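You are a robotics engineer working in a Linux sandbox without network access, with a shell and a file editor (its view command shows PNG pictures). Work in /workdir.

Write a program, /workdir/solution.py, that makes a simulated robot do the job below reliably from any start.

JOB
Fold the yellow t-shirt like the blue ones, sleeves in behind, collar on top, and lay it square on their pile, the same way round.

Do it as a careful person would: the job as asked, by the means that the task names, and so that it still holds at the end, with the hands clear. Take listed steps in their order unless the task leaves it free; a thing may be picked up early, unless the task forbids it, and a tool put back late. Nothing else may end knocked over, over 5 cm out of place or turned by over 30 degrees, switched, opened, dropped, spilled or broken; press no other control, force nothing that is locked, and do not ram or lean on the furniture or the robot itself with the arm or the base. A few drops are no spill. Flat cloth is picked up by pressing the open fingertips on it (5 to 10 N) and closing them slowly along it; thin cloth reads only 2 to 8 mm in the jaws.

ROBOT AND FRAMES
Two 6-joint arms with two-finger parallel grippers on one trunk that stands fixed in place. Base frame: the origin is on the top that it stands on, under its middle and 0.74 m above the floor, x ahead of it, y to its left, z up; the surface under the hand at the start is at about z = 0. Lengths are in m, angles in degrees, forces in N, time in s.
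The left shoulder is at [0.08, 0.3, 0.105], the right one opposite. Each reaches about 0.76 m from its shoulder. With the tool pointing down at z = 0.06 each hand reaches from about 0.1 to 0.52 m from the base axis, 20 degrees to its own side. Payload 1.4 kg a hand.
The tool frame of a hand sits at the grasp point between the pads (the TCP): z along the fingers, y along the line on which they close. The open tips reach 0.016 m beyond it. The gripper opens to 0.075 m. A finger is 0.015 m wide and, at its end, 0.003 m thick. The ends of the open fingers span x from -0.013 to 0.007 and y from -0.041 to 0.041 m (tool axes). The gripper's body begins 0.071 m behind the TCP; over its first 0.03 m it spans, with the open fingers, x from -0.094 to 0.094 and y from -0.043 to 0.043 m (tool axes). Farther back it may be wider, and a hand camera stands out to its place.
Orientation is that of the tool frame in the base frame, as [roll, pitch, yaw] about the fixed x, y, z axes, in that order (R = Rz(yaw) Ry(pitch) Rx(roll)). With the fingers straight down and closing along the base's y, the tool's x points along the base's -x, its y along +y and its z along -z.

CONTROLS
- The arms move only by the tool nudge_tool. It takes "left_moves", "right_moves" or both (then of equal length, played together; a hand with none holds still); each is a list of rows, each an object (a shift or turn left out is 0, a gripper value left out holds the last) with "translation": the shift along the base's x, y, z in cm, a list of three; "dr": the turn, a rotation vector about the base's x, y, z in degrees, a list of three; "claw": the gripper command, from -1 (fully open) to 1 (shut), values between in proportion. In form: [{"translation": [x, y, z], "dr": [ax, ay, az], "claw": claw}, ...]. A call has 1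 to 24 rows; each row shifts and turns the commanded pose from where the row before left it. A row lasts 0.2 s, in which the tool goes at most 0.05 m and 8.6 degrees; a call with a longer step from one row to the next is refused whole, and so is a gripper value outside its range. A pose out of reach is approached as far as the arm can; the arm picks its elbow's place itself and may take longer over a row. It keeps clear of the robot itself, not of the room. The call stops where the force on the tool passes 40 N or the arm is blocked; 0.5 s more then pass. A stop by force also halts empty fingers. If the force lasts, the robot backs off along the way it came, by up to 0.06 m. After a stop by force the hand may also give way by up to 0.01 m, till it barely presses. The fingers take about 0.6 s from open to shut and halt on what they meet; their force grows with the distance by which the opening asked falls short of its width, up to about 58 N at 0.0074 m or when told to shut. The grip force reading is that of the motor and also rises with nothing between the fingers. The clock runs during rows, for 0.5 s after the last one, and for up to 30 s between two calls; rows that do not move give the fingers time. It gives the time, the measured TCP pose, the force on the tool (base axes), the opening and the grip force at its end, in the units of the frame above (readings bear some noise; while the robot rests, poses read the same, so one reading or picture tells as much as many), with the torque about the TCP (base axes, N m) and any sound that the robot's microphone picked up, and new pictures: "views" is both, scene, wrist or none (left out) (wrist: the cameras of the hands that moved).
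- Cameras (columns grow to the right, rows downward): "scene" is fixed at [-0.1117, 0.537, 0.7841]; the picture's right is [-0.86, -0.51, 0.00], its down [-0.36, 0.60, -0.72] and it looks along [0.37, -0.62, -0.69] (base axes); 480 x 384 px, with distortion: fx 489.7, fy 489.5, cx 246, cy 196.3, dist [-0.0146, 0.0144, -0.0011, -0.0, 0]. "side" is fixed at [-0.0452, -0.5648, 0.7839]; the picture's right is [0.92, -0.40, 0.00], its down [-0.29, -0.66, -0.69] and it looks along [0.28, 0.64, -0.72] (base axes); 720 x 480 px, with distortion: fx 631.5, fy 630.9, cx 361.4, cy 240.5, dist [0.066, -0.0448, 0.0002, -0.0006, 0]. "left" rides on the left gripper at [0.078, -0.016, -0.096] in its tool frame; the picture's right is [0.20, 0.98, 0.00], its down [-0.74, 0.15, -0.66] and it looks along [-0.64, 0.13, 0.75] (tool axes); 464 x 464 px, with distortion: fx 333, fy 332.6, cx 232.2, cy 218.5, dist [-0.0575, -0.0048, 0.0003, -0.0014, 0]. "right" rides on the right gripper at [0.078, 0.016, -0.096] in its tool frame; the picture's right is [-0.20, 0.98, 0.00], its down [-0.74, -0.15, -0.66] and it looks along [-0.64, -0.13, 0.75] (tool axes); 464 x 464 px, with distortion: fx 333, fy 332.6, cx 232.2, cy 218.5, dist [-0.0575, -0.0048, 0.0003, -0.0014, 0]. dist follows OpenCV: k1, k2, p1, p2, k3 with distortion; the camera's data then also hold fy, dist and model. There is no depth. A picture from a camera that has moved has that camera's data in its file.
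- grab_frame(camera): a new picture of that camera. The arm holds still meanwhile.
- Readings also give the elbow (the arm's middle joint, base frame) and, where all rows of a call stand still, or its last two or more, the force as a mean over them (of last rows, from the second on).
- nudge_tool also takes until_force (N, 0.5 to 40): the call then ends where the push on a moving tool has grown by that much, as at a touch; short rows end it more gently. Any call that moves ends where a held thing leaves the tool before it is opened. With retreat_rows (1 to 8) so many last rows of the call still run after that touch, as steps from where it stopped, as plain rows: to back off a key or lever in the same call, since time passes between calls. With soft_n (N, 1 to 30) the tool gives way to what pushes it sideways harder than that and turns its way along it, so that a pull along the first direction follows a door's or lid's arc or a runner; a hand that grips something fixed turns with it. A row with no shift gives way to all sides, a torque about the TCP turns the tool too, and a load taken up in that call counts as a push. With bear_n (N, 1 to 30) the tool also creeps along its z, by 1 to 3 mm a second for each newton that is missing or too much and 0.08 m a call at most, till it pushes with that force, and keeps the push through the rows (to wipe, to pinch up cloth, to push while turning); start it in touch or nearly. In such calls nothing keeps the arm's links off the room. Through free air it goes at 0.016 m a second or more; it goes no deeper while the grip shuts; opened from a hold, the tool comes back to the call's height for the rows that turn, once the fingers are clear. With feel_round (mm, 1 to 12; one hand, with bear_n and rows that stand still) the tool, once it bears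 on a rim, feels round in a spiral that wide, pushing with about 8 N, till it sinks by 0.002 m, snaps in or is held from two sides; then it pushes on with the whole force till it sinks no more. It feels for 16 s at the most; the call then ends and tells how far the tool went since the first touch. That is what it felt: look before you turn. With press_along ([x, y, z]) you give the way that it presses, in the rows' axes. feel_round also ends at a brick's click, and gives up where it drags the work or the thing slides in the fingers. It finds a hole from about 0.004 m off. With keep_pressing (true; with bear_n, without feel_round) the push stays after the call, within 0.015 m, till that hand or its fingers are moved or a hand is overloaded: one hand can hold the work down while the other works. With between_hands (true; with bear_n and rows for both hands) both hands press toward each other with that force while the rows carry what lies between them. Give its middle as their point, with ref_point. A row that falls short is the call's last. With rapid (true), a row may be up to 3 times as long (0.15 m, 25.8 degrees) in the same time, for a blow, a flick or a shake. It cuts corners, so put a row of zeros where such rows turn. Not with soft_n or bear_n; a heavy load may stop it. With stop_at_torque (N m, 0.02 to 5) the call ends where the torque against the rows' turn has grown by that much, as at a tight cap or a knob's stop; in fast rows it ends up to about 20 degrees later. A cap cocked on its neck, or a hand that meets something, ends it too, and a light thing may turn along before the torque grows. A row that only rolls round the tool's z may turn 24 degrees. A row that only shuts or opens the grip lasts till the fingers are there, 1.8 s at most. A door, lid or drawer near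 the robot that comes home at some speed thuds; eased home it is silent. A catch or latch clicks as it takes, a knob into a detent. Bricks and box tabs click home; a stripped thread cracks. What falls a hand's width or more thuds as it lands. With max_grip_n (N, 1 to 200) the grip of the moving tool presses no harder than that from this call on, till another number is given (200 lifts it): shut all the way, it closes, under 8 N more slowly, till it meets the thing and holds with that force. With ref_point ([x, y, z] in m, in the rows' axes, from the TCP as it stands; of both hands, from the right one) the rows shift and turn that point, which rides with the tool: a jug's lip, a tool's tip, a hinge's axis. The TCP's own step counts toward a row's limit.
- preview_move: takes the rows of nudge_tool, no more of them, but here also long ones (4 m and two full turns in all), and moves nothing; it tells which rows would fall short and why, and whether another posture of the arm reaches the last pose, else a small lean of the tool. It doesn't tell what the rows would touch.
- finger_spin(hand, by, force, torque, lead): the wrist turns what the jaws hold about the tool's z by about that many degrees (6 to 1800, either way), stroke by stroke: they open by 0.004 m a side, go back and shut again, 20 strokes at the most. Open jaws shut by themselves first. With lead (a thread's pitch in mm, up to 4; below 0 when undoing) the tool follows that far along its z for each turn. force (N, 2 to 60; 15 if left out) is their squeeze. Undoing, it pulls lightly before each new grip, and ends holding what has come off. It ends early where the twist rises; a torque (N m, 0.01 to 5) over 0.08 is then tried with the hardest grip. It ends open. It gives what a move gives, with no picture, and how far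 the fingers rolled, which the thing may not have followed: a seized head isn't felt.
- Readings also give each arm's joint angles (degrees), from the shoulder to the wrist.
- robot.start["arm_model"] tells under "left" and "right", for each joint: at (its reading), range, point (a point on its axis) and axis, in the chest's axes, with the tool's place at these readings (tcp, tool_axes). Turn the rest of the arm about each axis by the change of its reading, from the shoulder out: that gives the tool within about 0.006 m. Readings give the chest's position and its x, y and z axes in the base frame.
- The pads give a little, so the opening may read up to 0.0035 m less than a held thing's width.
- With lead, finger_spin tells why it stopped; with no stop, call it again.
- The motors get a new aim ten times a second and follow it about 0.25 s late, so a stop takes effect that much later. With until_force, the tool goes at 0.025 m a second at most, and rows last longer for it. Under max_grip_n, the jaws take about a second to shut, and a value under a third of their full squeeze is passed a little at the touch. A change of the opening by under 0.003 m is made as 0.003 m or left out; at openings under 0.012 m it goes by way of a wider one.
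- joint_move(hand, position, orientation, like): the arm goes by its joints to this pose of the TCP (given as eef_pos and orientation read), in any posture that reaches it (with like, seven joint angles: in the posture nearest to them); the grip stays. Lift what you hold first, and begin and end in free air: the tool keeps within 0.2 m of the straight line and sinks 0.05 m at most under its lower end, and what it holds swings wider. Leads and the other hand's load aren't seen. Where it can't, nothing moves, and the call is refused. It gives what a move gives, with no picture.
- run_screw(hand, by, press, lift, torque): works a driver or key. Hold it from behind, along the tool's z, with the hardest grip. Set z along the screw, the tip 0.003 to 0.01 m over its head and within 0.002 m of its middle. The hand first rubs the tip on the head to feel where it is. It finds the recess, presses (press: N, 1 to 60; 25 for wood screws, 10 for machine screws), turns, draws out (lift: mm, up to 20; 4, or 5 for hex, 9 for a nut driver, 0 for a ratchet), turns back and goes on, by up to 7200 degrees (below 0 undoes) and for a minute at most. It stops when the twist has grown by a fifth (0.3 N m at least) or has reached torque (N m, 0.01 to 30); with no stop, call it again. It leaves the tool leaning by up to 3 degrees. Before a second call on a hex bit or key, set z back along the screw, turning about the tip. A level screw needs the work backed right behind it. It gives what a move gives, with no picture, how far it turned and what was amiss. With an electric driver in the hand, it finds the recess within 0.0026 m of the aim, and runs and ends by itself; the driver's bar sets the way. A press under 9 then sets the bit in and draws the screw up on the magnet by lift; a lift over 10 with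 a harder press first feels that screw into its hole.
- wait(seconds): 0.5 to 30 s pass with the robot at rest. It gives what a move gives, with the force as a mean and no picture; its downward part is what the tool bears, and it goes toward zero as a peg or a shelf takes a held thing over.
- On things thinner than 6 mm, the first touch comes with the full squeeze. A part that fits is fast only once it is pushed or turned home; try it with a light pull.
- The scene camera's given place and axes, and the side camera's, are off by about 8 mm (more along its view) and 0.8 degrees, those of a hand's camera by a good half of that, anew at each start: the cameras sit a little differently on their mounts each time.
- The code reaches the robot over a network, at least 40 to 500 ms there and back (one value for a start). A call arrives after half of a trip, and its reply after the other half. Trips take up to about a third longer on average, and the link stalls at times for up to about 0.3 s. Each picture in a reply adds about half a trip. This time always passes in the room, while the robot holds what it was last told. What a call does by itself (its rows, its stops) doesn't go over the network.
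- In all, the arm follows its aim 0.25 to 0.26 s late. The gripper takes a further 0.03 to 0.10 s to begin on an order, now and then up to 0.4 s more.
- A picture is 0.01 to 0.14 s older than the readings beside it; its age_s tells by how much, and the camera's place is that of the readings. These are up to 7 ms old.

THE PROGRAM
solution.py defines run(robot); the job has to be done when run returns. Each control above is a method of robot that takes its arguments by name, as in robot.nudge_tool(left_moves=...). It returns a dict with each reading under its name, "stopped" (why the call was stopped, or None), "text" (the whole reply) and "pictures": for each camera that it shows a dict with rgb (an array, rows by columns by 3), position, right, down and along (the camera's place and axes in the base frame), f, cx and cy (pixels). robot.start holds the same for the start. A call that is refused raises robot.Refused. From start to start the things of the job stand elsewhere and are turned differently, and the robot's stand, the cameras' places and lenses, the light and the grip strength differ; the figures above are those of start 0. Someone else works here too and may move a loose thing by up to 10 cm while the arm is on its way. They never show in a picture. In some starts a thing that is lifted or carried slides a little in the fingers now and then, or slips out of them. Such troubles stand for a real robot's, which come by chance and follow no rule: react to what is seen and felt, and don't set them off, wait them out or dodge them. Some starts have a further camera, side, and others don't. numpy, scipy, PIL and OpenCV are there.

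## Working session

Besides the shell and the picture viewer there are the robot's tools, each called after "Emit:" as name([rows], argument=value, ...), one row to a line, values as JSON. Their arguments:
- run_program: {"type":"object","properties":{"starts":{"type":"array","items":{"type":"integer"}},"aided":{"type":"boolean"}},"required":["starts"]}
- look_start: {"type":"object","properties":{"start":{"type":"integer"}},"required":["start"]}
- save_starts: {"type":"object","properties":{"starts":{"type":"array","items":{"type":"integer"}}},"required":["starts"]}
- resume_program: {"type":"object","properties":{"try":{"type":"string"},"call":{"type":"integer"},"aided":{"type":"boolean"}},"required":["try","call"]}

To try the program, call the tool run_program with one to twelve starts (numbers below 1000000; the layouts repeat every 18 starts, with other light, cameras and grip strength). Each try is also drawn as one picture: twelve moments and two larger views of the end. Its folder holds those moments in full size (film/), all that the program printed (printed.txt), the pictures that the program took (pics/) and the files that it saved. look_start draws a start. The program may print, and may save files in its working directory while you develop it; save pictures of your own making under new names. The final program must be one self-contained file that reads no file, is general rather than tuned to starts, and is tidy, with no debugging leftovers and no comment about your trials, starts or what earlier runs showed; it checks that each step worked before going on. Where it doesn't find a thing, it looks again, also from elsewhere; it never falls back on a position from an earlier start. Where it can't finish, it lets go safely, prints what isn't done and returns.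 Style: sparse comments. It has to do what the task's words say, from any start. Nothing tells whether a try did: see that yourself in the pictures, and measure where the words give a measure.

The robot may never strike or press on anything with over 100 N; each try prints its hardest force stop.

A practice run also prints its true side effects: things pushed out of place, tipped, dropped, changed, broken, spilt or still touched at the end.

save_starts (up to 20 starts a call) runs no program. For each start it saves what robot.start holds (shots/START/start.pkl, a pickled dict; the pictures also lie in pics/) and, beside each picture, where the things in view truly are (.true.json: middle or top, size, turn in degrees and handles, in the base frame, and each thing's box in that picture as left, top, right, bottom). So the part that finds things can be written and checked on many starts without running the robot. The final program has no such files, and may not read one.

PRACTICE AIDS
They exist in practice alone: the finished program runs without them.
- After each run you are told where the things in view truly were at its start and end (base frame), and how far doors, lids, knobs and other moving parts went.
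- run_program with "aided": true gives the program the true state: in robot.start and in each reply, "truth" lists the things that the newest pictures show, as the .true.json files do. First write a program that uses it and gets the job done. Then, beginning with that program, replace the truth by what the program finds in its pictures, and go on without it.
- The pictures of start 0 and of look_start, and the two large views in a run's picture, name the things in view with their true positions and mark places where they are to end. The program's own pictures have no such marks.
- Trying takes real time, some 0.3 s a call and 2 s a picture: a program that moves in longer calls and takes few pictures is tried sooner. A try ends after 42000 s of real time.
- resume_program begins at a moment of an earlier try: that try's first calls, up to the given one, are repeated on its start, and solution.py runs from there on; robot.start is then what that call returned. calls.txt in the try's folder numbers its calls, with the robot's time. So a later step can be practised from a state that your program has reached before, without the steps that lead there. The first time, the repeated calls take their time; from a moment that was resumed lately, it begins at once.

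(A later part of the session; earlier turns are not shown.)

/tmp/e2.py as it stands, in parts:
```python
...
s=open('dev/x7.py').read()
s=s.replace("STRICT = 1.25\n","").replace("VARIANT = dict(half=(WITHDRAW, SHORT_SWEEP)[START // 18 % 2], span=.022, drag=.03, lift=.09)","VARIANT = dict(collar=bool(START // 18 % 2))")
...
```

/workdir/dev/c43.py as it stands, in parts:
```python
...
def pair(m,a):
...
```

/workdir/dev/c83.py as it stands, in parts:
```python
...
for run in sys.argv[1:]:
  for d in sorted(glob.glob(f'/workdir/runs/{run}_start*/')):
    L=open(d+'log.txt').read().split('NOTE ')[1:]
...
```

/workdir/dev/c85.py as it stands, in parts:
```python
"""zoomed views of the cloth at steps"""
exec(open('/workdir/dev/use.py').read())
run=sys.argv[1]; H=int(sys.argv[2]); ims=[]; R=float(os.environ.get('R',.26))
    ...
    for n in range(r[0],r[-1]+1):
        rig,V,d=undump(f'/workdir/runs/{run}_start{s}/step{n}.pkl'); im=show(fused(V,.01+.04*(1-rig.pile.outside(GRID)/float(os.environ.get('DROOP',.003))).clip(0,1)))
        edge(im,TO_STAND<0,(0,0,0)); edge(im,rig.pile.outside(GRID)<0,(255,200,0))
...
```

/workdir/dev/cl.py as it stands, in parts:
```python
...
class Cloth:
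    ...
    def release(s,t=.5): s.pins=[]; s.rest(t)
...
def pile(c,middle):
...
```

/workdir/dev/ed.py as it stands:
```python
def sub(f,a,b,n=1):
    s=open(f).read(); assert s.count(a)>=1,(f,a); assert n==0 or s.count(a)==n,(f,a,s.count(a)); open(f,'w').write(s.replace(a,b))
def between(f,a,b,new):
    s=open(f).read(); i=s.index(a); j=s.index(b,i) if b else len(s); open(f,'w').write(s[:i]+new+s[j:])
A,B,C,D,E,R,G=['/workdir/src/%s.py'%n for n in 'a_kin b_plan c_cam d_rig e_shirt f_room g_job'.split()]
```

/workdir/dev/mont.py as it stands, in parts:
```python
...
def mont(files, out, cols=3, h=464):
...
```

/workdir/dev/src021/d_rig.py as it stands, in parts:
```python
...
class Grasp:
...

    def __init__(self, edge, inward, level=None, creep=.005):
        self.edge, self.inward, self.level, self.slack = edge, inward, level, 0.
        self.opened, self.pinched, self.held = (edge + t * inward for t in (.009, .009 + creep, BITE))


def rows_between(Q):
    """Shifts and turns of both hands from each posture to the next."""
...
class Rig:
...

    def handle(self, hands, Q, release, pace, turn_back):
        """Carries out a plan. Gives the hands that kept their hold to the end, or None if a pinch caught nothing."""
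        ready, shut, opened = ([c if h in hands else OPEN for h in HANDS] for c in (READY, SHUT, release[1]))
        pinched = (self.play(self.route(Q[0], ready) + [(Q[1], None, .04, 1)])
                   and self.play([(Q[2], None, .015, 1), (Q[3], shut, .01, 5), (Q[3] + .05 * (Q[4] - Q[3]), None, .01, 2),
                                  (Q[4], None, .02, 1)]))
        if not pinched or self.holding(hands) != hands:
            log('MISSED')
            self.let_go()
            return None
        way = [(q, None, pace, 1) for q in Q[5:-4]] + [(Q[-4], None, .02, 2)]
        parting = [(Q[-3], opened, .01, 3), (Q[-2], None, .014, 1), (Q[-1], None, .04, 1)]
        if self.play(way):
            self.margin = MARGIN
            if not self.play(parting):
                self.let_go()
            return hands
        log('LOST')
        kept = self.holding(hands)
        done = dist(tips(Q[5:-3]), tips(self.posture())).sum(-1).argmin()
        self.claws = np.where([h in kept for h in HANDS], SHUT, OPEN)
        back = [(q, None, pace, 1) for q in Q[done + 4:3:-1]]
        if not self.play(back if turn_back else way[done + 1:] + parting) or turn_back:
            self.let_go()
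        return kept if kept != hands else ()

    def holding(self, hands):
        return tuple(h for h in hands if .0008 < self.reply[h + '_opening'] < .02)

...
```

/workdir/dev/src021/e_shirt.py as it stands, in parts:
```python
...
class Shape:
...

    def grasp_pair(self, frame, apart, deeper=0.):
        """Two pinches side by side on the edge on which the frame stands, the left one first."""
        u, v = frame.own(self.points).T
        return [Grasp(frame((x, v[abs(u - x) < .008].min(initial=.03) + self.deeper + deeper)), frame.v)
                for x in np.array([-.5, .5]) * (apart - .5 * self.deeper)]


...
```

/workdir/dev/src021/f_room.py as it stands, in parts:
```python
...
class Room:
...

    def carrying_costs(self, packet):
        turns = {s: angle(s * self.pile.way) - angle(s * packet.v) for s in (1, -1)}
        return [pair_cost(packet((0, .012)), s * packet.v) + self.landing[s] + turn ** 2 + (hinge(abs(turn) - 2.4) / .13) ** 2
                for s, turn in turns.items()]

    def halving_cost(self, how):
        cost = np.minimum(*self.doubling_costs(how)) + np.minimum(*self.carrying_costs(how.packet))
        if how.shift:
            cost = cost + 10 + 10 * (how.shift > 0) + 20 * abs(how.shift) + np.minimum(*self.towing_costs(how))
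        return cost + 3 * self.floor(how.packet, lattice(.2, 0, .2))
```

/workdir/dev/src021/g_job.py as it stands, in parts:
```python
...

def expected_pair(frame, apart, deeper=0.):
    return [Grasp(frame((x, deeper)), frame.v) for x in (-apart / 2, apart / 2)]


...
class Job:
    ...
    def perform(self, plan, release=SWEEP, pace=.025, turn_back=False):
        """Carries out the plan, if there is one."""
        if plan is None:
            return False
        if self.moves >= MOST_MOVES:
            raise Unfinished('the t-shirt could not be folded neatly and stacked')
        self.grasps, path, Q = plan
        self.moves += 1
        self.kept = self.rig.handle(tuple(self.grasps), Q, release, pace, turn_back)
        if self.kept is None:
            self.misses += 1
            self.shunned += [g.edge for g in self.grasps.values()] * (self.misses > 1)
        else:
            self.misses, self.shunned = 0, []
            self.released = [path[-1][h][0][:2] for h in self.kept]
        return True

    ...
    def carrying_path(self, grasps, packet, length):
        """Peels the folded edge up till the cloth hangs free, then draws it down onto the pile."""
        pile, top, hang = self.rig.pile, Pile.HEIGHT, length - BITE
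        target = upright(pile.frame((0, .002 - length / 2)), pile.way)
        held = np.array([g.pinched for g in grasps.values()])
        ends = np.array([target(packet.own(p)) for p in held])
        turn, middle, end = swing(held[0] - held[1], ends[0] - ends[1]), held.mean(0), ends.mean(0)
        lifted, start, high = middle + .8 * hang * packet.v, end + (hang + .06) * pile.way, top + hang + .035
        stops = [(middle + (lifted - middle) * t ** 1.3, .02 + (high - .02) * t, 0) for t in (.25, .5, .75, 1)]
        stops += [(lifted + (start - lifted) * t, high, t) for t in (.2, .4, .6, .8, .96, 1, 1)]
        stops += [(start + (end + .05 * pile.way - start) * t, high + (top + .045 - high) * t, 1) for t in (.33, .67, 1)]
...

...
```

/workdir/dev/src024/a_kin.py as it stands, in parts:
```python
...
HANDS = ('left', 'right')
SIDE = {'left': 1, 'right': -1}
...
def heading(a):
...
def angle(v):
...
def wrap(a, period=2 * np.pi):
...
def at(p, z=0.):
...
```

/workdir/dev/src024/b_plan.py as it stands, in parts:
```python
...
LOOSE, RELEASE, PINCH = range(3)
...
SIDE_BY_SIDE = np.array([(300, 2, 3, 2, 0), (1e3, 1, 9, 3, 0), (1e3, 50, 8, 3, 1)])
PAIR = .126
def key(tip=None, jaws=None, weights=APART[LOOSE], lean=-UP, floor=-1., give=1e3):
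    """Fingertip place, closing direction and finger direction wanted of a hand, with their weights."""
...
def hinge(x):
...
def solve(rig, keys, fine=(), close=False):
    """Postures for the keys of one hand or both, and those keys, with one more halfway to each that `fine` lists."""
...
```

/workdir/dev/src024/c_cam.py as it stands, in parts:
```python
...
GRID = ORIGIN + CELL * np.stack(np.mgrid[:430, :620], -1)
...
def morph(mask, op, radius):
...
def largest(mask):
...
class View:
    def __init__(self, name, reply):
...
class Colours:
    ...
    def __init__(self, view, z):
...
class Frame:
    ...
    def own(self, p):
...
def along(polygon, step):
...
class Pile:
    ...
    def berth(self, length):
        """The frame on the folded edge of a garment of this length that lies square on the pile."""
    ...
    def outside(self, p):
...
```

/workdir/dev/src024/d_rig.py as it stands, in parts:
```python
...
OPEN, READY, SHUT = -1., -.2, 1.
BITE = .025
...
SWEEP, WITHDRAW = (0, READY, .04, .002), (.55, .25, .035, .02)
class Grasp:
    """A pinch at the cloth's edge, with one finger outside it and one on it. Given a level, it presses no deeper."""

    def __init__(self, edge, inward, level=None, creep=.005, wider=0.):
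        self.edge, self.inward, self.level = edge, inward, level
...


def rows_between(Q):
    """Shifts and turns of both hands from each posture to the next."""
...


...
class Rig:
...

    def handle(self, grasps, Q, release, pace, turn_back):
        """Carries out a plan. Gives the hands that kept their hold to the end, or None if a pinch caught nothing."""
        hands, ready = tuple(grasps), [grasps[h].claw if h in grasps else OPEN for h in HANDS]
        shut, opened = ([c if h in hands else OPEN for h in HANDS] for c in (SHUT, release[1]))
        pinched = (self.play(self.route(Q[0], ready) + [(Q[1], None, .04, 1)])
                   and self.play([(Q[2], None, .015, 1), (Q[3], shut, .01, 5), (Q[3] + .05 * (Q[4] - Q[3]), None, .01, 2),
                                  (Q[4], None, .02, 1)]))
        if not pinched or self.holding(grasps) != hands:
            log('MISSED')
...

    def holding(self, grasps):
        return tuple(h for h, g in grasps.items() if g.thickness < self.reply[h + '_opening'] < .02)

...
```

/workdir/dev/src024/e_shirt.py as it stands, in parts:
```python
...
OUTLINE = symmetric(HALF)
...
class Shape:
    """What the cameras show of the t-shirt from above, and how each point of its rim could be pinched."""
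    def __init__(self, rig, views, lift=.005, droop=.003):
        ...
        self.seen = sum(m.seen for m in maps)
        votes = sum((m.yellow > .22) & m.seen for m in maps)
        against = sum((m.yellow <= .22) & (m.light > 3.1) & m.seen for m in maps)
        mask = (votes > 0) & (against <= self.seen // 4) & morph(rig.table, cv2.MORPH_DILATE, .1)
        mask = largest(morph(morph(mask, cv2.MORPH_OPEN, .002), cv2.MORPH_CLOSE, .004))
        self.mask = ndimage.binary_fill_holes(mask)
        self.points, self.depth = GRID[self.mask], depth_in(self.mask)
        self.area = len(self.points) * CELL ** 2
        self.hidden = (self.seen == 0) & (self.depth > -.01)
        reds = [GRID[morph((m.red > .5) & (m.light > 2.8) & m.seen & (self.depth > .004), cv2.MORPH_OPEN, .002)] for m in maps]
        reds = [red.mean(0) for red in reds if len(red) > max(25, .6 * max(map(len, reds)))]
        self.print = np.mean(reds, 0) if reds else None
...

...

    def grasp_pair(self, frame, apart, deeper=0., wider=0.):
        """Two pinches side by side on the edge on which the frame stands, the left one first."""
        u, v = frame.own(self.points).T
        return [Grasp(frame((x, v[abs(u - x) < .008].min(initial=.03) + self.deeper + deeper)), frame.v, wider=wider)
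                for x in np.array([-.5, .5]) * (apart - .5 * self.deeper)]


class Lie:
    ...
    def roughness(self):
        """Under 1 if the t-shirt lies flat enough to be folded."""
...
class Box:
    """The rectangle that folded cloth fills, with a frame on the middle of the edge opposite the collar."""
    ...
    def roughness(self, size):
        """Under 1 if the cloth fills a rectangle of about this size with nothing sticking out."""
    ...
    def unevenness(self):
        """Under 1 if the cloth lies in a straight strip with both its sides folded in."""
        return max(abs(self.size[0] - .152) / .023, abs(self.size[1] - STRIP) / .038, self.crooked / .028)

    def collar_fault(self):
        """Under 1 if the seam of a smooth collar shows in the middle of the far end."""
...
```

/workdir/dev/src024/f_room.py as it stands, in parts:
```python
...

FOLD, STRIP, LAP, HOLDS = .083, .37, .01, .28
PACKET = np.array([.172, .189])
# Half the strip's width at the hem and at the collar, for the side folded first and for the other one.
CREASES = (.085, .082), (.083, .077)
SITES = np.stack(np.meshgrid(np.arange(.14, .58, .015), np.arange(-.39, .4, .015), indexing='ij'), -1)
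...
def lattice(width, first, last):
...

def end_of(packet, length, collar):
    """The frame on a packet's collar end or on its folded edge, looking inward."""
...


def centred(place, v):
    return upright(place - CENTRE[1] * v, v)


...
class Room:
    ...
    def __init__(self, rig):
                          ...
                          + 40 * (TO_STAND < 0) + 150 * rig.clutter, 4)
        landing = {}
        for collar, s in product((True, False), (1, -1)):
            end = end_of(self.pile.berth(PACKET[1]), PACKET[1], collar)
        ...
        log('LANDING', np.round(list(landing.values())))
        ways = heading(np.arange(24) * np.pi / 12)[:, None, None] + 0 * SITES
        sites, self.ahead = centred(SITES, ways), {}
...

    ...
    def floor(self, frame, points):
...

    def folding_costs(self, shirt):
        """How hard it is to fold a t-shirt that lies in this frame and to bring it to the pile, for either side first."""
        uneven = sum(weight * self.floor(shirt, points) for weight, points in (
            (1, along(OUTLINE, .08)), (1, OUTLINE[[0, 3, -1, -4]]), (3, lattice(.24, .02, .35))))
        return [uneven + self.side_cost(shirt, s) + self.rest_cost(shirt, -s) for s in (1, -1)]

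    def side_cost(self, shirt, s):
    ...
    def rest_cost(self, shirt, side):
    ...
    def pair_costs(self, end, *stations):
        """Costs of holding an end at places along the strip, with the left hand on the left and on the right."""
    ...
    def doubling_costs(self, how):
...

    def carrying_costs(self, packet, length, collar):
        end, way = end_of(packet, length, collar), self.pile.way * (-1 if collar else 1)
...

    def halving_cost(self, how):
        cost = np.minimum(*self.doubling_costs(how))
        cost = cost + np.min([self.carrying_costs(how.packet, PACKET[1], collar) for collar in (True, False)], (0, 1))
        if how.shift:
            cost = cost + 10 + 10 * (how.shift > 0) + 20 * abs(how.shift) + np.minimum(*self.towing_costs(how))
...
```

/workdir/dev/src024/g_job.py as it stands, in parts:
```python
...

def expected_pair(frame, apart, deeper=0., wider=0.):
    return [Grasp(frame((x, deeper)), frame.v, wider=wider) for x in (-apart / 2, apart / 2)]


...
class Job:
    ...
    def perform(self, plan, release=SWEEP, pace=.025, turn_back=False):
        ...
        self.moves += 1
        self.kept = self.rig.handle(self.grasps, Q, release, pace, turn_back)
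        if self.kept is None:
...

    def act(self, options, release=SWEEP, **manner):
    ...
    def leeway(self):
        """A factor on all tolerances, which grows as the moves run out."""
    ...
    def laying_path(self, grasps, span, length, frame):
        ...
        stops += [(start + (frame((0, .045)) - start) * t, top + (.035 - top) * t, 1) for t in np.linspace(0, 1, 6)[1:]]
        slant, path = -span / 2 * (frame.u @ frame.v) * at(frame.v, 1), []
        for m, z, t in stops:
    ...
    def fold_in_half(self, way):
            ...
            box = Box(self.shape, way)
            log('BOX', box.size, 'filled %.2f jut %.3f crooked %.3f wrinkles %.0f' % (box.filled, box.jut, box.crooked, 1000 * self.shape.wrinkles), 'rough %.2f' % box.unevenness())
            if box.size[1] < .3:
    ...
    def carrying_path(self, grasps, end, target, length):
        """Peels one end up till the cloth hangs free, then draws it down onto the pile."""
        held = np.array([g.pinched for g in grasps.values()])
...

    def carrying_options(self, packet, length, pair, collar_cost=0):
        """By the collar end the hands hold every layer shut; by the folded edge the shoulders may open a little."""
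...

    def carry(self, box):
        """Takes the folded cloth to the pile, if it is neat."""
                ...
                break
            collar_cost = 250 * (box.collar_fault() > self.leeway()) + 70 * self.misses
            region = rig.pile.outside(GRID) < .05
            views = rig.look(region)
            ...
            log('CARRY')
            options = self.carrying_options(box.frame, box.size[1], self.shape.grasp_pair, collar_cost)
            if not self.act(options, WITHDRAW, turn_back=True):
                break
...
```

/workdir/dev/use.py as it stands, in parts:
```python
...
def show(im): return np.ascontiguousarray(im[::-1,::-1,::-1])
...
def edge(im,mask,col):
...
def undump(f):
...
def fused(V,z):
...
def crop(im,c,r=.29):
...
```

View /workdir/v/a.png

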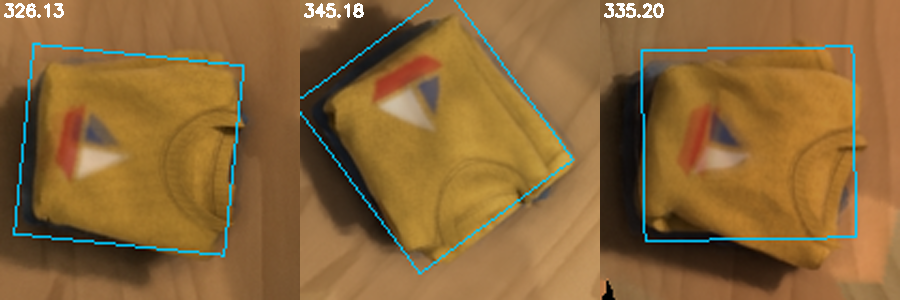

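```bash
cd /workdir; export OMP_NUM_THREADS=1 OPENBLAS_NUM_THREADS=1; cat > /tmp/e1.py <<'EOF'
exec(open('dev/ed.py').read())
sub(E,"""        votes = sum((m.yellow > .22) & m.seen for m in maps)
        against = sum((m.yellow <= .22) & (m.light > 3.1) & m.seen for m in maps)
        mask = (votes > 0) & (against <= self.seen // 4) & morph(rig.table, cv2.MORPH_DILATE, .1)
        mask = largest(morph(morph(mask, cv2.MORPH_OPEN, .002), cv2.MORPH_CLOSE, .004))
        self.mask = ndimage.binary_fill_holes(mask)
""","""        votes = sum((m.yellow > .22) & m.seen for m in maps)
        against = sum((m.yellow <= .22) & (m.light > 3.1) & m.seen for m in maps)
        mask = (votes > 0) & (against <= self.seen // 4) & morph(rig.table, cv2.MORPH_DILATE, .1)
        mask = largest(morph(morph(mask, cv2.MORPH_OPEN, .002), cv2.MORPH_CLOSE, .004))
        reds = [morph((m.red > .5) & (m.light > 2.8) & m.seen, cv2.MORPH_OPEN, .002) for m in maps]
        # The print may lie at the cloth's edge, where it would leave a gap in the yellow.
        patch = morph(np.any(reds, 0), cv2.MORPH_DILATE, .02) & morph(mask, cv2.MORPH_CLOSE, .05)
        self.mask = ndimage.binary_fill_holes(mask | patch)
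""")
sub(E,"""        reds = [GRID[morph((m.red > .5) & (m.light > 2.8) & m.seen & (self.depth > .004), cv2.MORPH_OPEN, .002)] for m in maps]
""","""        reds = [GRID[red & (self.depth > .004)] for red in reds]
""")
EOF
python3 /tmp/e1.py
cat > /tmp/t1.py <<'EOF'
exec(open('/workdir/dev/use.py').read())
log=lambda *a:None
ims=[]
for run in ('023','024'):
  for d in sorted(glob.glob(f'/workdir/runs/{run}_start*/')):
    L=open(d+'log.txt').read().split('NOTE ')[1:]
    for n,b in enumerate(L):
        l=[x for x in b.split('\n') if x.startswith('PACKET') and ' mis ' in x]
        if not l or run!='024': continue
        how=[x.split()[1] for x in L[n-1].split('\n') if x.startswith('BY')]
        rig,V,e=undump(d+f'step{n}.pkl'); t=time.time(); s=Shape(rig,V,.01,.066); t=time.time()-t; pile=rig.pile; box=Box(s,pile.way)
        turn = abs(wrap(angle(box.way) - angle(pile.way)))
        edges = abs(pile.frame.own(box.middle)) + abs(box.size * (1 + .5 * turn) - PACKET) / 2
        faults = (edges.max() / .022, turn / .17, pile.outside(s.rim).max() / .022, box.roughness(PACKET), box.collar_fault())
        print(d[-4:-1],n,how[-1][:4],box.size,pile.frame.own(box.middle),'filled %.2f'%box.filled,np.round(faults,2),s.print is not None,'%.1fs'%t)
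        im=show(fused(V,s.height)); edge(im,s.mask,(255,255,255)); im=cv2.resize(crop(im,s.middle,.14),(220,220)); cv2.putText(im,'%s.%d'%(d[-4:-1],n),(3,16),0,.55,(255,255,255),2); ims.append(im)
mont(ims,'/workdir/v/a.png',6,220)
EOF
python3 /tmp/t1.py
```

```text
326 13 fold [0.175 0.179] [0.002 0.008] filled 0.95 [0.39 0.51 0.34 0.69 0.73] True 0.3s
329 14 fold [0.161 0.185] [0.003 0.003] filled 0.99 [0.36 0.05 0.34 0.81 0.49] True 0.3s
335 20 fold [0.186 0.184] [ 0.003 -0.001] filled 0.94 [0.85 1.18 1.17 0.83 1.09] True 0.3s
345 18 fold [0.162 0.184] [-0.002  0.012] filled 0.99 [0.64 0.05 0.28 0.62 0.37] True 0.4s
350 15 fold [0.179 0.192] [-0.005  0.005] filled 0.95 [0.67 0.82 0.53 0.66 0.47] True 0.3s
357 11 fold [0.16  0.184] [-0.     0.009] filled 0.96 [0.47 0.15 0.66 0.76 0.74] True 0.3s
359 16 fold [0.18  0.184] [-0.014  0.012] filled 0.93 [0.98 0.46 0.8  0.87 0.45] True 0.3s
```

View /workdir/v/a.png

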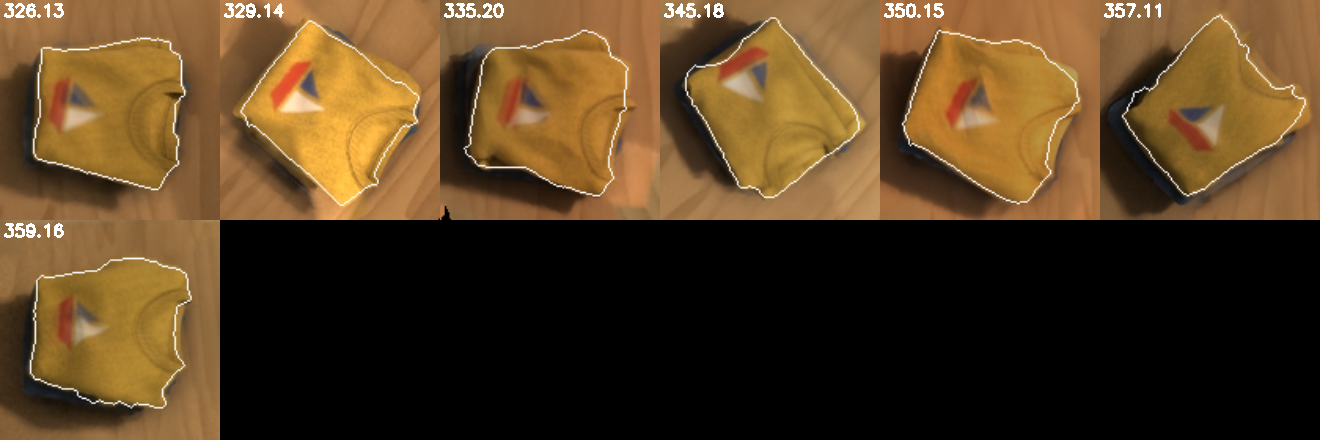

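```bash
cd /workdir; export OMP_NUM_THREADS=1 OPENBLAS_NUM_THREADS=1; cat > /tmp/e2.py <<'EOF'
exec(open('dev/ed.py').read())
sub(R,"FOLD, STRIP, LAP, HOLDS = .083, .37, .01, .28","FOLD, STRIP, LAP, HOLDS = .084, .37, .017, .28")
sub(R,"CREASES = (.085, .082), (.083, .077)","CREASES = (.087, .084), (.086, .08)")
between(R,"def end_of(","def centred(","")
between(R,"        landing = {}\n","        ways = heading(np.arange(24)","""        berth, landing = self.pile.berth(PACKET[1]), {}
        for s in (1, -1):
            keys = {h: [key(at(berth((-s * SIDE[h] * PAIR / 2, v)), z), berth.v, SIDE_BY_SIDE[kind])
                        for v, z, kind in ((.2, .24, RELEASE), (.095, .14, LOOSE), (.015, .06, RELEASE))] for h in HANDS}
            landing[s] = .4 * solve(rig, keys, close=True)[2]
        self.landing = {s: min(cost - min(landing.values()), 100) for s, cost in landing.items()}
        log('LANDING', np.round(list(landing.values())))
""")
between(R,"    def carrying_costs(","    def halving_cost(","""    def carrying_costs(self, packet):
        turns = {s: angle(s * self.pile.way) - angle(s * packet.v) for s in (1, -1)}
        return [cost + self.landing[s] + 2 * turn ** 2 + (hinge(abs(turn) - 2.3) / .13) ** 2
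                for (s, turn), cost in zip(turns.items(), self.pair_costs(packet, (0, 1)))]

""")
sub(R,"""        cost = np.minimum(*self.doubling_costs(how))
        cost = cost + np.min([self.carrying_costs(how.packet, PACKET[1], collar) for collar in (True, False)], (0, 1))
""","""        cost = np.minimum(*self.doubling_costs(how)) + np.minimum(*self.carrying_costs(how.packet))
""")
sub(R,"""        uneven = sum(weight * self.floor(shirt, points) for weight, points in (
            (1, along(OUTLINE, .08)), (1, OUTLINE[[0, 3, -1, -4]]), (3, lattice(.24, .02, .35))))
        return [uneven + self.side_cost(shirt, s) + self.rest_cost(shirt, -s) for s in (1, -1)]
""","""        return [self.unevenness(shirt) + self.side_cost(shirt, s) + self.rest_cost(shirt, -s) for s in (1, -1)]
""")
sub(R,"""    def folding_costs(self, shirt):""","""    def unevenness(self, shirt):
        return sum(weight * self.floor(shirt, points) for weight, points in (
            (1, along(OUTLINE, .08)), (1, OUTLINE[[0, 3, -1, -4]]), (3, lattice(.24, .02, .35))))

    def folding_costs(self, shirt):""")
between(G,"    def carrying_options(","    def carry(self","""    def carrying_options(self, packet, length, pair):
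        target = self.rig.pile.berth(length - .004)
        for (cost, s), apart in product(sorted(zip(self.room.carrying_costs(packet), (1, -1))), (.008, .002)):
            grasps = dict(zip(HANDS, pair(packet, PAIR + apart)[::s]))
            log('BY fold', s, 'cost %.0f' % cost)
            if cost < 250:
                yield grasps, self.carrying_path(grasps, packet, target, length)

""")
sub(G,"            collar_cost = 250 * (box.collar_fault() > self.leeway()) + 70 * self.misses\n","")
sub(G,"""            options = self.carrying_options(box.frame, box.size[1], self.shape.grasp_pair, collar_cost)
            if not self.act(options, WITHDRAW, turn_back=True):""","""            if not self.act(self.carrying_options(box.frame, box.size[1], self.shape.grasp_pair), WITHDRAW, turn_back=True):""")
sub(G,"Peels one end up till","Peels the folded edge up till")
sub(G,"""def expected_pair(frame, apart, deeper=0., wider=0.):
    return [Grasp(frame((x, deeper)), frame.v, wider=wider) for""","""def expected_pair(frame, apart, deeper=0.):
    return [Grasp(frame((x, deeper)), frame.v) for""")
sub(E,"def grasp_pair(self, frame, apart, deeper=0., wider=0.):","def grasp_pair(self, frame, apart, deeper=0.):")
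sub(E,"frame.v, wider=wider)","frame.v)")
between(D,"    def __init__(self, edge, inward, level=None","def rows_between","""    def __init__(self, edge, inward, level=None, creep=.005):
        self.edge, self.inward, self.level, self.slack = edge, inward, level, 0.
        self.opened, self.pinched, self.held = (edge + t * inward for t in (.009, .009 + creep, BITE))


""")
sub(D,"""        hands, ready = tuple(grasps), [grasps[h].claw if h in grasps else OPEN for h in HANDS]
        shut, opened = ([c if h in hands else OPEN for h in HANDS] for c in (SHUT, release[1]))
""","""        ready, shut, opened = ([c if h in hands else OPEN for h in HANDS] for c in (READY, SHUT, release[1]))
""")
sub(D,"def handle(self, grasps, Q,","def handle(self, hands, Q,")
sub(D,"self.holding(grasps)","self.holding(hands)",2)
sub(D,"""    def holding(self, grasps):
        return tuple(h for h, g in grasps.items() if g.thickness < self.reply""","""    def holding(self, hands):
        return tuple(h for h in hands if .0008 < self.reply""")
sub(G,"self.rig.handle(self.grasps, Q,","self.rig.handle(tuple(self.grasps), Q,")
sub(E,"abs(self.size[0] - .152) / .023, abs(self.size[1] - STRIP) / .038, self.crooked / .028)","abs(self.size[0] - .15) / .028, abs(self.size[1] - STRIP) / .038, self.crooked / .034)")
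EOF
python3 /tmp/e2.py; grep -n "VARIANT" src/*.py; python3 dev/ops.py 024 324 326 329 335 336 337 342 344 345 350 357 359; grep -h -E "^(FOLD SIDE|BOX|UNTIDY)" runs/024_start*/log.txt | cut -c1-150 | head -90
```

```text
== 324 L0 0: a026 r10.? |1: a046 r7.9? TIPS2 |2: a063 r6.1? SIDE PAIR2 |3: a052 r7.3? |4: a051 r7.4? TIPS2 |5: a067 r6.8? SIDE |6: a093 r3.3 SIDE |7: a099 r2.1 SIDE PAIR2 |8: a099 r2.1^ SIDE PAIR2 |9: a098 r2.2^ SIDE PAIR2 |10: a086 r3.9^ SIDE |11: a105 r1.5 |12: a045 r8.1? TIPS2 |13: a050 r7.6? |14: a061 r7.0? SIDE PAIR2 |15: a099 r2.1^ SIDE
== 326 L2 0: a029 r9.9? |1: a050 r7.5? TIPS2 |2: a070 r5.5? SIDE |3: a064 r6.1? SIDE |4: a106 r1.6 PULLs |5: a107 r1.2 PULLs |6: a115 r0.6 fc116/96 FOLD |7: FOLD |8: FOLD |9: B0.45 TOW |10: B0.42 MISSED TOW |11: B0.37 HALF |12: B5.33 P148/168 r0.98 CARRY fold |13: P177/18 r1.64 mis1.64 X |14: a028 r10.? |15: a031 r9.7? TIPS |16: a044 r8.2? TIPS2 |17: a084 r5.5^ SIDE |18: a102 r2.1^ SIDE |19: a099 r2.1 PULLs |20: a111 r1.1 PULLh |21: a107 r1.2 PULLs |22: a102 r1.7 SIDE |23: a112 r1.0 fc118/137 FOLD
== 329 L5 0: a025 r10.? |1: a049 r7.6? TIPS |2: a051 r7.4? TIPS2 no1 |3: a051 r7.4? |4: a053 r7.1? TIPS |5: a055 r7.6? TIPS2 no1 |6: a086 r4.0^ SIDE |7: a113 r0.8 fc114/90 FOLD |8: FOLD |9: FOLD |10: B0.53 no2 |11: B0.61 TOW |12: B0.38 HALF |13: B5.20 P15/172 r0.90 CARRY fold |14: P161/185 r0.81 mis0.81 NEAT
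== 335 L11 0: a027 r10.? |1: a047 r7.9? TIPS2 no1 |2: a073 r5.1? SIDE |3: a095 r3.1 PAIR2 |4: a093 r2.7? SIDE |5: a102 r1.7 PULLs |6: a110 r0.8 fc151/151 FOLD |7: FOLD |8: B0.72 no18 |9: B1.42 X |10: a046 r7.9? |11: a054 r7.1? TIPS2 |12: a075 r6.9? SIDE |13: a103 r2.3^ SIDE |14: a111 r0.9 fc169/127 FOLD |15: FOLD |16: FOLD |17: B0.76 TOW |18: B0.68 HALF |19: B4.93 P166/183 r0.56 CARRY fold |20: P186/184 r0.83 mis1.18 X |21: a036 r9.1^ MIDDLE
== 336 L12 0: a026 r10.? |1: a047 r7.9? TIPS2 |2: a070 r5.3? SIDE PAIR |3: a048 r7.7? TIPS |4: a054 r7.7? TIPS2 |5: a079 r6.2? SIDE |6: a099 r2.2^ SIDE |7: a101 r2.1 PULLs |8: a095 r3.0 SIDE |9: a108 r1.6 PULLs |10: a098 r2.2 SIDE |11: a112 r1.0 fc80/80 FOLD |12: FOLD |13: B0.96 MISSED TOW |14: B1.01 X |15: a046 r8.0? |16: a037 r8.9? TIPS |17: a053 r7.4? TIPS2 |18: a046 r7.9? |19: a054 r7.1? TIPS2 |20: a064 r6.5? SIDE
== 337 L13 0: a029 r9.8? MISSED |1: a029 r9.8? |2: a044 r8.2? TIPS2 |3: a063 r7.2? SIDE |4: a112 r2.0 PULLh |5: a098 r2.2 PULLs PULLh |6: a110 r0.9 fc144/144 PULLh PULLs SIDE PAIR2 no5 |7: a096 r2.4^ SIDE no2 |8: a100 r2.1 SIDE |9: a111 r0.7 fc81/79 FOLD |10: FOLD |11: B1.81 X |12: a057 r6.8? PAIR2 |13: a042 r8.4? |14: a055 r7.0^ TIPS |15: a044 r8.2? TIPS2 |16: a055 r6.9? |17: a043 r8.3? TIPS2 |18: a085 r4.9? SIDE |19: a104 r1.5 PULLh |20: a109 r0.9 fc112/100 FOLD |21: FOLD |22: FOLD
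== 342 L0 0: a027 r10.? |1: a049 r7.7? TIPS2 |2: a066 r6.6? SIDE PAIR2 |3: a097 r2.3^ SIDE PAIR2 |4: a092 r2.9 SIDE PAIR2 |5: a065 r5.9? SIDE |6: a099 r2.0^ SIDE |7: a107 r1.3 PULLh PULLs |8: a109 r0.9 fc247/221 FOLD |9: FOLD |10: FOLD |11: FOLD |12: B2.70 X |13: a060 r7.0? SIDE |14: a076 r6.7^ SIDE PAIR2 |15: a068 r5.9? PAIR2 |16: a085 r3.6^ SIDE |17: a108 r1.1 PULLh PULLs PULLh PULLs PULLh SIDE |18: a109 r0.9 fc152/152 FOLD
== 344 L2 0: a028 r9.9? |1: a049 r7.9? TIPS2 |2: a067 r5.7? SIDE PAIR2 |3: a071 r6.0? SIDE |4: a082 r5.7^ SIDE |5: a097 r2.6 PULLh |6: a104 r1.5 PULLs |7: a103 r1.6 PULLs |8: a113 r1.0 fc147/186 FOLD |9: FOLD X |10: a081 r4.2? SIDE PAIR2 |11: a094 r2.6? SIDE |12: a111 r1.1 PULLs |13: a107 r1.8 PULLh |14: a100 r1.9 PULLs PULLh |15: a104 r1.5 PULLs |16: a097 r2.3 SIDE |17: a113 r0.8 fc112/161 FOLD |18: FOLD |19: FOLD |20: B0.63 TOW no1 |21: B1.04 X |22: a053 r7.4? |23: a043 r8.3? TIPS2
== 345 L3 0: a025 r10.? |1: a048 r7.9? TIPS |2: a049 r7.9? TIPS2 |3: a061 r6.3? SIDE |4: a107 r1.2 PULLs |5: a109 r0.9 fc84/84 FOLD |6: FOLD |7: B1.52 X |8: a055 r7.0? |9: a048 r7.8? TIPS2 |10: a071 r5.3? SIDE |11: a111 r0.9 fc58/58 FOLD |12: FOLD |13: B0.57 TOW |14: B0.73 MISSED HALF |15: B0.58 HALF |16: B5.22 P149/172 r0.97 CARRY collar MISSED |17: P145/173 r1.14 CARRY fold |18: P163/184 r1.44 mis1.44 X |19: a026 r10.? |20: a045 r8.1? TIPS |21: a038 r8.9? TIPS2 |22: a081 r4.2? SIDE
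== 350 L8 0: a025 r10.? |1: a049 r7.9? TIPS |2: a052 r7.3? TIPS2 |3: a055 r7.6? |4: a047 r7.8? TIPS2 |5: a077 r4.5? SIDE |6: a106 r1.3 PULLs |7: a109 r1.0 PULLh |8: a103 r1.7 PULLs |9: a100 r1.9 SIDE |10: a115 r0.7 fc83/83 FOLD |11: FOLD |12: B0.58 TOW |13: B0.58 HALF |14: B4.89 P146/184 r1.08 CARRY fold |15: P179/192 r0.66 mis0.82 NEAT
== 357 L15 0: a028 r10.? MISSED |1: a028 r9.9? |2: a047 r7.9? TIPS2 |3: a065 r6.1? SIDE |4: a084 r3.7? SIDE |5: a093 r2.7 PAIR2 |6: a102 r2.4? SIDE |7: a117 r0.7 fc97/97 FOLD |8: FOLD |9: B0.60 HALF no2 |10: B4.64 P143/194 r1.20 CARRY fold |11: P16/184 r0.76 mis0.76 NEAT
== 359 L17 0: a025 r10.? |1: a042 r8.4? TIPS |2: a042 r8.4? TIPS2 |3: a061 r7.0? PAIR2 |4: a097 r2.6? SIDE |5: a113 r0.7 fc79/79 FOLD MISSED |6: FOLD MISSED |7: FOLD MISSED |8: FOLD |9: FOLD |10: FOLD |11: B0.57 TOW |12: B0.59 TOW |13: B0.61 HALF |14: B4.97 P145/181 r1.12 CARRY fold MISSED |15: P145/182 r1.12 CARRY fold |16: P18/183 r0.87 mis0.98 NEAT
FOLD SIDE -1 [array([-0.136,  0.005]), array([-0.22 ,  0.284])]
FOLD SIDE 1 [array([0.138, 0.023]), array([0.218, 0.288])]
FOLD SIDE 1 [array([0.139, 0.016]), array([0.219, 0.295])]
BOX [0.142 0.371] filled 1.00 jut 0.012 crooked 0.009 wrinkles 58 rough 0.45
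BOX [0.143 0.366] filled 0.99 jut 0.011 crooked 0.012 wrinkles 58 rough 0.42
BOX [0.145 0.357] filled 0.99 jut 0.012 crooked 0.010 wrinkles 53 rough 0.37
BOX [0.148 0.168] filled 1.00 jut 0.006 crooked 0.004 wrinkles 84 rough 5.33
UNTIDY the folded t-shirt does not lie neatly on the pile
FOLD SIDE 1 [array([0.138, 0.004]), array([0.22 , 0.297])]
FOLD SIDE -1 [array([-0.132,  0.014]), array([-0.214,  0.288])]
FOLD SIDE 1 [array([0.106, 0.001]), array([0.222, 0.279])]
FOLD SIDE 1 [array([0.126, 0.   ]), array([0.215, 0.285])]
BOX [0.14  0.375] filled 1.00 jut 0.007 crooked 0.007 wrinkles 51 rough 0.53
BOX [0.138 0.37 ] filled 1.00 jut 0.008 crooked 0.007 wrinkles 46 rough 0.61
BOX [0.143 0.371] filled 1.00 jut 0.009 crooked 0.007 wrinkles 56 rough 0.38
BOX [0.15  0.172] filled 1.00 jut 0.005 crooked 0.006 wrinkles 87 rough 5.20
FOLD SIDE 1 [array([ 0.116, -0.002]), array([0.214, 0.282])]
FOLD SIDE -1 [array([-0.139,  0.004]), array([-0.215,  0.261])]
BOX [0.135 0.375] filled 0.99 jut 0.010 crooked 0.015 wrinkles 92 rough 0.72
BOX [0.119 0.362] filled 0.98 jut 0.018 crooked 0.016 wrinkles 108 rough 1.42
UNTIDY the t-shirt is not folded in half
FOLD SIDE -1 [array([-0.119, -0.001]), array([-0.224,  0.281])]
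FOLD SIDE 1 [array([0.136, 0.065]), array([0.23 , 0.278])]
FOLD SIDE 1 [array([ 0.123, -0.008]), array([0.227, 0.278])]
BOX [0.155 0.37 ] filled 0.99 jut 0.011 crooked 0.021 wrinkles 69 rough 0.76
BOX [0.155 0.365] filled 0.99 jut 0.010 crooked 0.019 wrinkles 79 rough 0.68
BOX [0.166 0.183] filled 0.98 jut 0.008 crooked 0.015 wrinkles 73 rough 4.93
UNTIDY the folded t-shirt does not lie neatly on the pile
FOLD SIDE 1 [array([ 0.125, -0.003]), array([0.216, 0.29 ])]
FOLD SIDE -1 [array([-0.143,  0.018]), array([-0.196,  0.305])]
BOX [0.13  0.364] filled 0.95 jut 0.010 crooked 0.022 wrinkles 77 rough 0.96
BOX [0.129 0.357] filled 0.95 jut 0.011 crooked 0.023 wrinkles 75 rough 1.01
UNTIDY the t-shirt is not folded in half
FOLD SIDE -1 [array([-0.132, -0.001]), array([-0.217,  0.272])]
FOLD SIDE 1 [array([0.179, 0.3  ])]
BOX [0.163 0.369] filled 0.93 jut 0.025 crooked 0.051 wrinkles 99 rough 1.81
UNTIDY the t-shirt is not folded in half
FOLD SIDE -1 [array([-0.131,  0.006]), array([-0.223,  0.283])]
FOLD SIDE 1 [array([0.132, 0.004]), array([0.182, 0.284])]
FOLD SIDE 1 [array([0.132, 0.   ]), array([0.185, 0.266])]
FOLD SIDE -1 [array([-0.135, -0.001]), array([-0.219,  0.282])]
FOLD SIDE 1 [array([0.14 , 0.021]), array([0.212, 0.247])]
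FOLD SIDE 1 [array([0.21 , 0.255])]
FOLD SIDE 1 [array([0.157, 0.3  ])]
BOX [0.202 0.356] filled 0.81 jut 0.027 crooked 0.076 wrinkles 92 rough 2.70
UNTIDY the t-shirt is not folded in half
FOLD SIDE -1 [array([-0.128,  0.002]), array([-0.224,  0.279])]
FOLD SIDE 1 [array([0.131, 0.002]), array([0.216, 0.285])]
FOLD SIDE -1 [array([-0.136,  0.011]), array([-0.231,  0.288])]
UNTIDY a side is not folded in
FOLD SIDE 1 [array([0.137, 0.004]), array([0.216, 0.288])]
FOLD SIDE -1 [array([-0.219,  0.278])]
FOLD SIDE -1 [array([-0.119,  0.002]), array([-0.215,  0.282])]
BOX [0.14  0.374] filled 0.99 jut 0.010 crooked 0.018 wrinkles 41 rough 0.63
BOX [0.151 0.357] filled 0.95 jut 0.012 crooked 0.029 wrinkles 46 rough 1.04
UNTIDY the t-shirt is not folded in half
FOLD SIDE 1 [array([0.128, 0.003]), array([0.216, 0.286])]
FOLD SIDE -1 [array([-0.216,  0.268])]
BOX [0.165 0.361] filled 0.91 jut 0.025 crooked 0.043 wrinkles 85 rough 1.52
UNTIDY the t-shirt is not folded in half
FOLD SIDE 1 [array([0.132, 0.006]), array([0.217, 0.293])]
FOLD SIDE -1 [array([-0.131,  0.008]), array([-0.215,  0.287])]
BOX [0.139 0.371] filled 0.98 jut 0.013 crooked 0.012 wrinkles 66 rough 0.57
BOX [0.135 0.367] filled 0.99 jut 0.012 crooked 0.012 wrinkles 54 rough 0.73
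BOX [0.139 0.358] filled 0.99 jut 0.011 crooked 0.012 wrinkles 58 rough 0.58
BOX [0.149 0.172] filled 1.00 jut 0.007 crooked 0.011 wrinkles 57 rough 5.22
UNTIDY the folded t-shirt does not lie neatly on the pile
FOLD SIDE 1 [array([0.137, 0.002]), array([0.21 , 0.294])]
FOLD SIDE -1 [array([-0.141,  0.013]), array([-0.222,  0.277])]
BOX [0.139 0.371] filled 1.00 jut 0.009 crooked 0.010 wrinkles 42 rough 0.58
BOX [0.139 0.365] filled 1.00 jut 0.009 crooked 0.008 wrinkles 46 rough 0.58
BOX [0.146 0.184] filled 0.97 jut 0.005 crooked 0.013 wrinkles 62 rough 4.89
FOLD SIDE -1 [array([-0.14 , -0.002]), array([-0.217,  0.285])]
FOLD SIDE 1 [array([0.132, 0.002]), array([0.215, 0.279])]
BOX [0.138 0.379] filled 1.00 jut 0.010 crooked 0.014 wrinkles 53 rough 0.60
BOX [0.143 0.194] filled 0.98 jut 0.013 crooked 0.016 wrinkles 29 rough 4.64
FOLD SIDE -1 [array([-0.131, -0.006]), array([-0.213,  0.29 ])]
FOLD SIDE -1 [array([-0.125, -0.005]), array([-0.203,  0.285])]
FOLD SIDE -1 [array([-0.126,  0.023]), array([-0.188,  0.269])]
FOLD SIDE -1 [array([-0.118,  0.047]), array([-0.171,  0.306])]
FOLD SIDE 1 [array([ 0.131, -0.009]), array([0.199, 0.221])]
FOLD SIDE 1 [array([ 0.134, -0.012]), array([0.226, 0.263])]
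BOX [0.139 0.374] filled 0.99 jut 0.015 crooked 0.014 wrinkles 70 rough 0.57
BOX [0.139 0.365] filled 0.99 jut 0.008 crooked 0.014 wrinkles 54 rough 0.59
BOX [0.138 0.356] filled 0.99 jut 0.009 crooked 0.009 wrinkles 51 rough 0.61
BOX [0.145 0.181] filled 0.99 jut 0.005 crooked 0.008 wrinkles 33 rough 4.97
```

```bash
cd /workdir; export OMP_NUM_THREADS=1 OPENBLAS_NUM_THREADS=1; cat > /tmp/t2.py <<'EOF'
import glob,re
rows=[]
for run in ('023','024'):
  for d in sorted(glob.glob(f'/workdir/runs/{run}_start*/')):
    L=open(d+'log.txt').read().split('NOTE ')[1:]
    for n,b in enumerate(L[:-1]):
        ls=b.split('\n'); k=[x for x in ls if x.startswith(('PULL','SIDE LAY','PAIR','TIPS','LAY','MIDDLE','FOLD SIDE'))]
        a=[x for x in ls if x.startswith('LIE')]; c=[x for x in L[n+1].split('\n') if x.startswith('LIE')]
        if not(k and a and c) or 'MISSED' in b: continue
        w=a[0].split(); v=c[0].split()
        if k[-1].startswith('PULL'): rows.append((float(w[10]),'%s.%-2d err %4s flap %s area %s r %s -> %s  %s'%(d[-4:-1],n,w[4],w[6],w[2],w[10],v[10],k[-1][5:90].replace('gain, drag, aside, turn',''))))
for r in sorted(rows): print(r[1])
EOF
python3 /tmp/t2.py
```

```text
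322.4  err  5.6 flap 0.00 area 0.114 r 0.65 -> 0.69  cost 29.0 span 0.292 ('cuff', -1)  [ 0.7   0.03 -0.3   0.  ] l
350.7  err  8.5 flap 0.03 area 0.109 r 1.02 -> 1.72  cost 8.4 span 0.265 ('hem', -1)  [ 1.093  0.03  -0.3    1.5  ]
302.3  err  6.8 flap 0.03 area 0.112 r 1.03 -> 0.79  cost 4.4 span 0.296 ('cuff', 1)  [0.394 0.03  0.    0.   ] lif
296.15 err  7.6 flap 0.05 area 0.109 r 1.05 -> 0.91  cost -26.7 span 0.297 ('cuff', 1)  [1.468 0.03  0.    0.   ] l
326.20 err  9.3 flap 0.00 area 0.111 r 1.10 -> 1.22  cost -8.8 span 0.266 ('hem', -1)  [ 1.582  0.03  -0.3   -0.75 
344.12 err  7.9 flap 0.03 area 0.111 r 1.13 -> 1.89  cost -33.7 span 0.289 ('cuff', -1)  [1.796 0.03  0.    0.   ]
302.20 err  5.5 flap 0.00 area 0.115 r 1.15 -> 0.81  cost -2.0 span 0.291 ('cuff', -1)  [ 0.897  0.03   0.    -0.75
319.7  err  8.7 flap 0.03 area 0.107 r 1.18 -> 0.62  cost -1.5 span 0.288 ('cuff', -1)  [1.43 0.03 0.   1.5 ] lift 
290.6  err  6.9 flap 0.06 area 0.108 r 1.20 -> 1.22  cost 3.5 span 0.280 ('cuff', 1)  [ 2.566  0.03   0.    -1.5  ]
345.4  err  9.1 flap 0.01 area 0.107 r 1.20 -> 0.95  cost -13.4 span 0.296 ('cuff', -1)  [0.822 0.03  0.    0.   ]
290.7  err  8.1 flap 0.08 area 0.107 r 1.22 -> 0.85  cost 36.3 span 0.286 ('cuff', -1)  [ 0.749  0.05  -0.3   -0.75
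326.21 err  9.7 flap 0.03 area 0.107 r 1.22 -> 1.76  cost 13.9 span 0.286 ('cuff', -1)  [0.892 0.03  0.    0.   ]
326.5  err  8.6 flap 0.06 area 0.107 r 1.26 -> 0.65  cost -28.4 span 0.287 ('cuff', 1)  [ 2.079  0.03   0.3   -0.75
342.7  err  7.1 flap 0.09 area 0.107 r 1.30 -> 0.96  cost 11.2 span 0.292 ('cuff', -1)  [ 1.388  0.03   0.3   -1.5 
322.3  err  7.4 flap 0.04 area 0.111 r 1.31 -> 0.65  cost -17.4 span 0.263 ('hem', -1)  [ 2.625  0.03  -0.3   -1.5 
302.17 err  6.5 flap 0.03 area 0.114 r 1.34 -> 1.46  cost 2.0 span 0.294 ('cuff', 1)  [ 0.296  0.03   0.3   -1.5  ]
350.6  err  7.8 flap 0.04 area 0.106 r 1.36 -> 1.02  cost -57.0 span 0.285 ('cuff', -1)  [2.605 0.03  0.    1.5  ]
302.19 err  7.1 flap 0.01 area 0.109 r 1.38 -> 1.15  cost -22.2 span 0.291 ('cuff', 1)  [1.269 0.03  0.3   0.   ] l
309.4  err  8.7 flap 0.04 area 0.105 r 1.49 -> 1.18  cost -39.5 span 0.295 ('cuff', 1)  [ 1.938  0.03   0.3   -1.5 
337.19 err  6.5 flap 0.08 area 0.104 r 1.51 -> 0.99  cost -18.9 span 0.269 ('hem', -1)  [ 2.186  0.03   0.    -1.5 
344.6  err 10.5 flap 0.05 area 0.104 r 1.52 -> 1.65  cost -66.4 span 0.296 ('cuff', 1)  [3.407 0.03  0.    0.   ]
299.5  err  7.8 flap 0.08 area 0.106 r 1.56 -> 1.02  cost -11.1 span 0.264 ('hem', -1)  [ 2.989  0.03   0.    -0.75
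344.15 err  8.8 flap 0.06 area 0.104 r 1.56 -> 2.31  cost -16.8 span 0.293 ('cuff', -1)  [ 2.756  0.03   0.    -1.5
302.15 err  9.3 flap 0.01 area 0.108 r 1.60 -> 1.65  cost -13.6 span 0.282 ('cuff', 1)  [ 1.387  0.03   0.3   -1.5 
326.4  err  6.2 flap 0.09 area 0.106 r 1.60 -> 1.26  cost -23.0 span 0.292 ('cuff', -1)  [0.789 0.03  0.    0.   ]
302.16 err  6.2 flap 0.00 area 0.113 r 1.65 -> 1.34  cost -14.0 span 0.288 ('cuff', -1)  [ 1.417  0.03   0.3   -1.5
344.7  err  9.3 flap 0.09 area 0.103 r 1.65 -> 1.01  cost -47.4 span 0.280 ('cuff', -1)  [ 3.478  0.03  -0.3    0. 
336.9  err  8.8 flap 0.03 area 0.108 r 1.67 -> 2.27  cost -66.7 span 0.292 ('cuff', -1)  [2.956 0.03  0.    0.   ]
316.7  err  8.2 flap 0.09 area 0.103 r 1.68 -> 0.73  cost -33.2 span 0.284 ('cuff', 1)  [1.483 0.03  0.    1.5  ] l
350.8  err  9.9 flap 0.00 area 0.103 r 1.72 -> 1.99  cost -15.5 span 0.293 ('cuff', -1)  [1.976 0.03  0.    1.5  ]
335.5  err  9.0 flap 0.10 area 0.102 r 1.79 -> 0.89  cost -12.3 span 0.291 ('cuff', 1)  [1.839 0.03  0.    1.5  ]
344.13 err  7.9 flap 0.06 area 0.107 r 1.89 -> 1.99  cost -33.8 span 0.251 ('hem', -1)  [ 2.901  0.11  -0.3    0.75
309.19 err 10.0 flap 0.06 area 0.100 r 1.97 -> 1.84  cost -5.1 span 0.283 ('cuff', 1)  [ 2.694  0.03   0.    -1.5  
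344.14 err  9.7 flap 0.09 area 0.100 r 1.99 -> 1.56  cost 27.3 span 0.263 ('hem', -1)  [2.508 0.03  0.3   0.   ]
288.11 err 11.4 flap 0.05 area 0.100 r 2.02 -> 0.97  cost -34.8 span 0.268 ('hem', -1)  [ 5.019  0.03   0.3   -1.5 
322.19 err  8.1 flap 0.09 area 0.102 r 2.03 -> 3.11  cost -35.7 span 0.259 ('hem', -1)  [ 3.663  0.07  -0.3    0.  
337.4  err 13.1 flap 0.06 area 0.112 r 2.08 -> 2.24  cost -51.6 span 0.261 ('hem', -1)  [2.691 0.03  0.3   0.75 ]
326.19 err 10.4 flap 0.04 area 0.099 r 2.10 -> 1.10  cost -61.6 span 0.281 ('cuff', 1)  [ 3.586  0.03   0.    -1.5 
316.6  err  8.2 flap 0.10 area 0.099 r 2.13 -> 1.68  cost -27.3 span 0.286 ('cuff', -1)  [1.379 0.03  0.    0.75 ] 
336.7  err 10.5 flap 0.08 area 0.101 r 2.16 -> 3.06  cost -65.8 span 0.293 ('cuff', -1)  [3.572 0.03  0.    0.   ]
337.5  err  8.0 flap 0.08 area 0.098 r 2.24 -> 0.93  cost 15.9 span 0.268 ('hem', -1)  [ 1.409  0.03   0.3   -1.5  
299.17 err  9.7 flap 0.09 area 0.097 r 2.29 -> 1.50  cost -12.3 span 0.265 ('hem', -1)  [1.817 0.03  0.    1.5  ] l
309.3  err 10.2 flap 0.10 area 0.097 r 2.31 -> 1.49  cost -77.7 span 0.297 ('cuff', -1)  [3.926 0.03  0.    0.75 ] 
290.14 err  9.8 flap 0.12 area 0.097 r 2.35 -> 2.68  cost -82.7 span 0.281 ('cuff', 1)  [ 3.649  0.03   0.    -1.5 
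344.5  err 10.0 flap 0.12 area 0.097 r 2.65 -> 1.52  cost -93.0 span 0.248 ('hem', -1)  [ 4.809  0.03   0.    -1.5 
322.18 err  8.4 flap 0.12 area 0.100 r 2.78 -> 2.03  cost -64.2 span 0.276 ('cuff', -1)  [ 3.412  0.03   0.    -0.7
```

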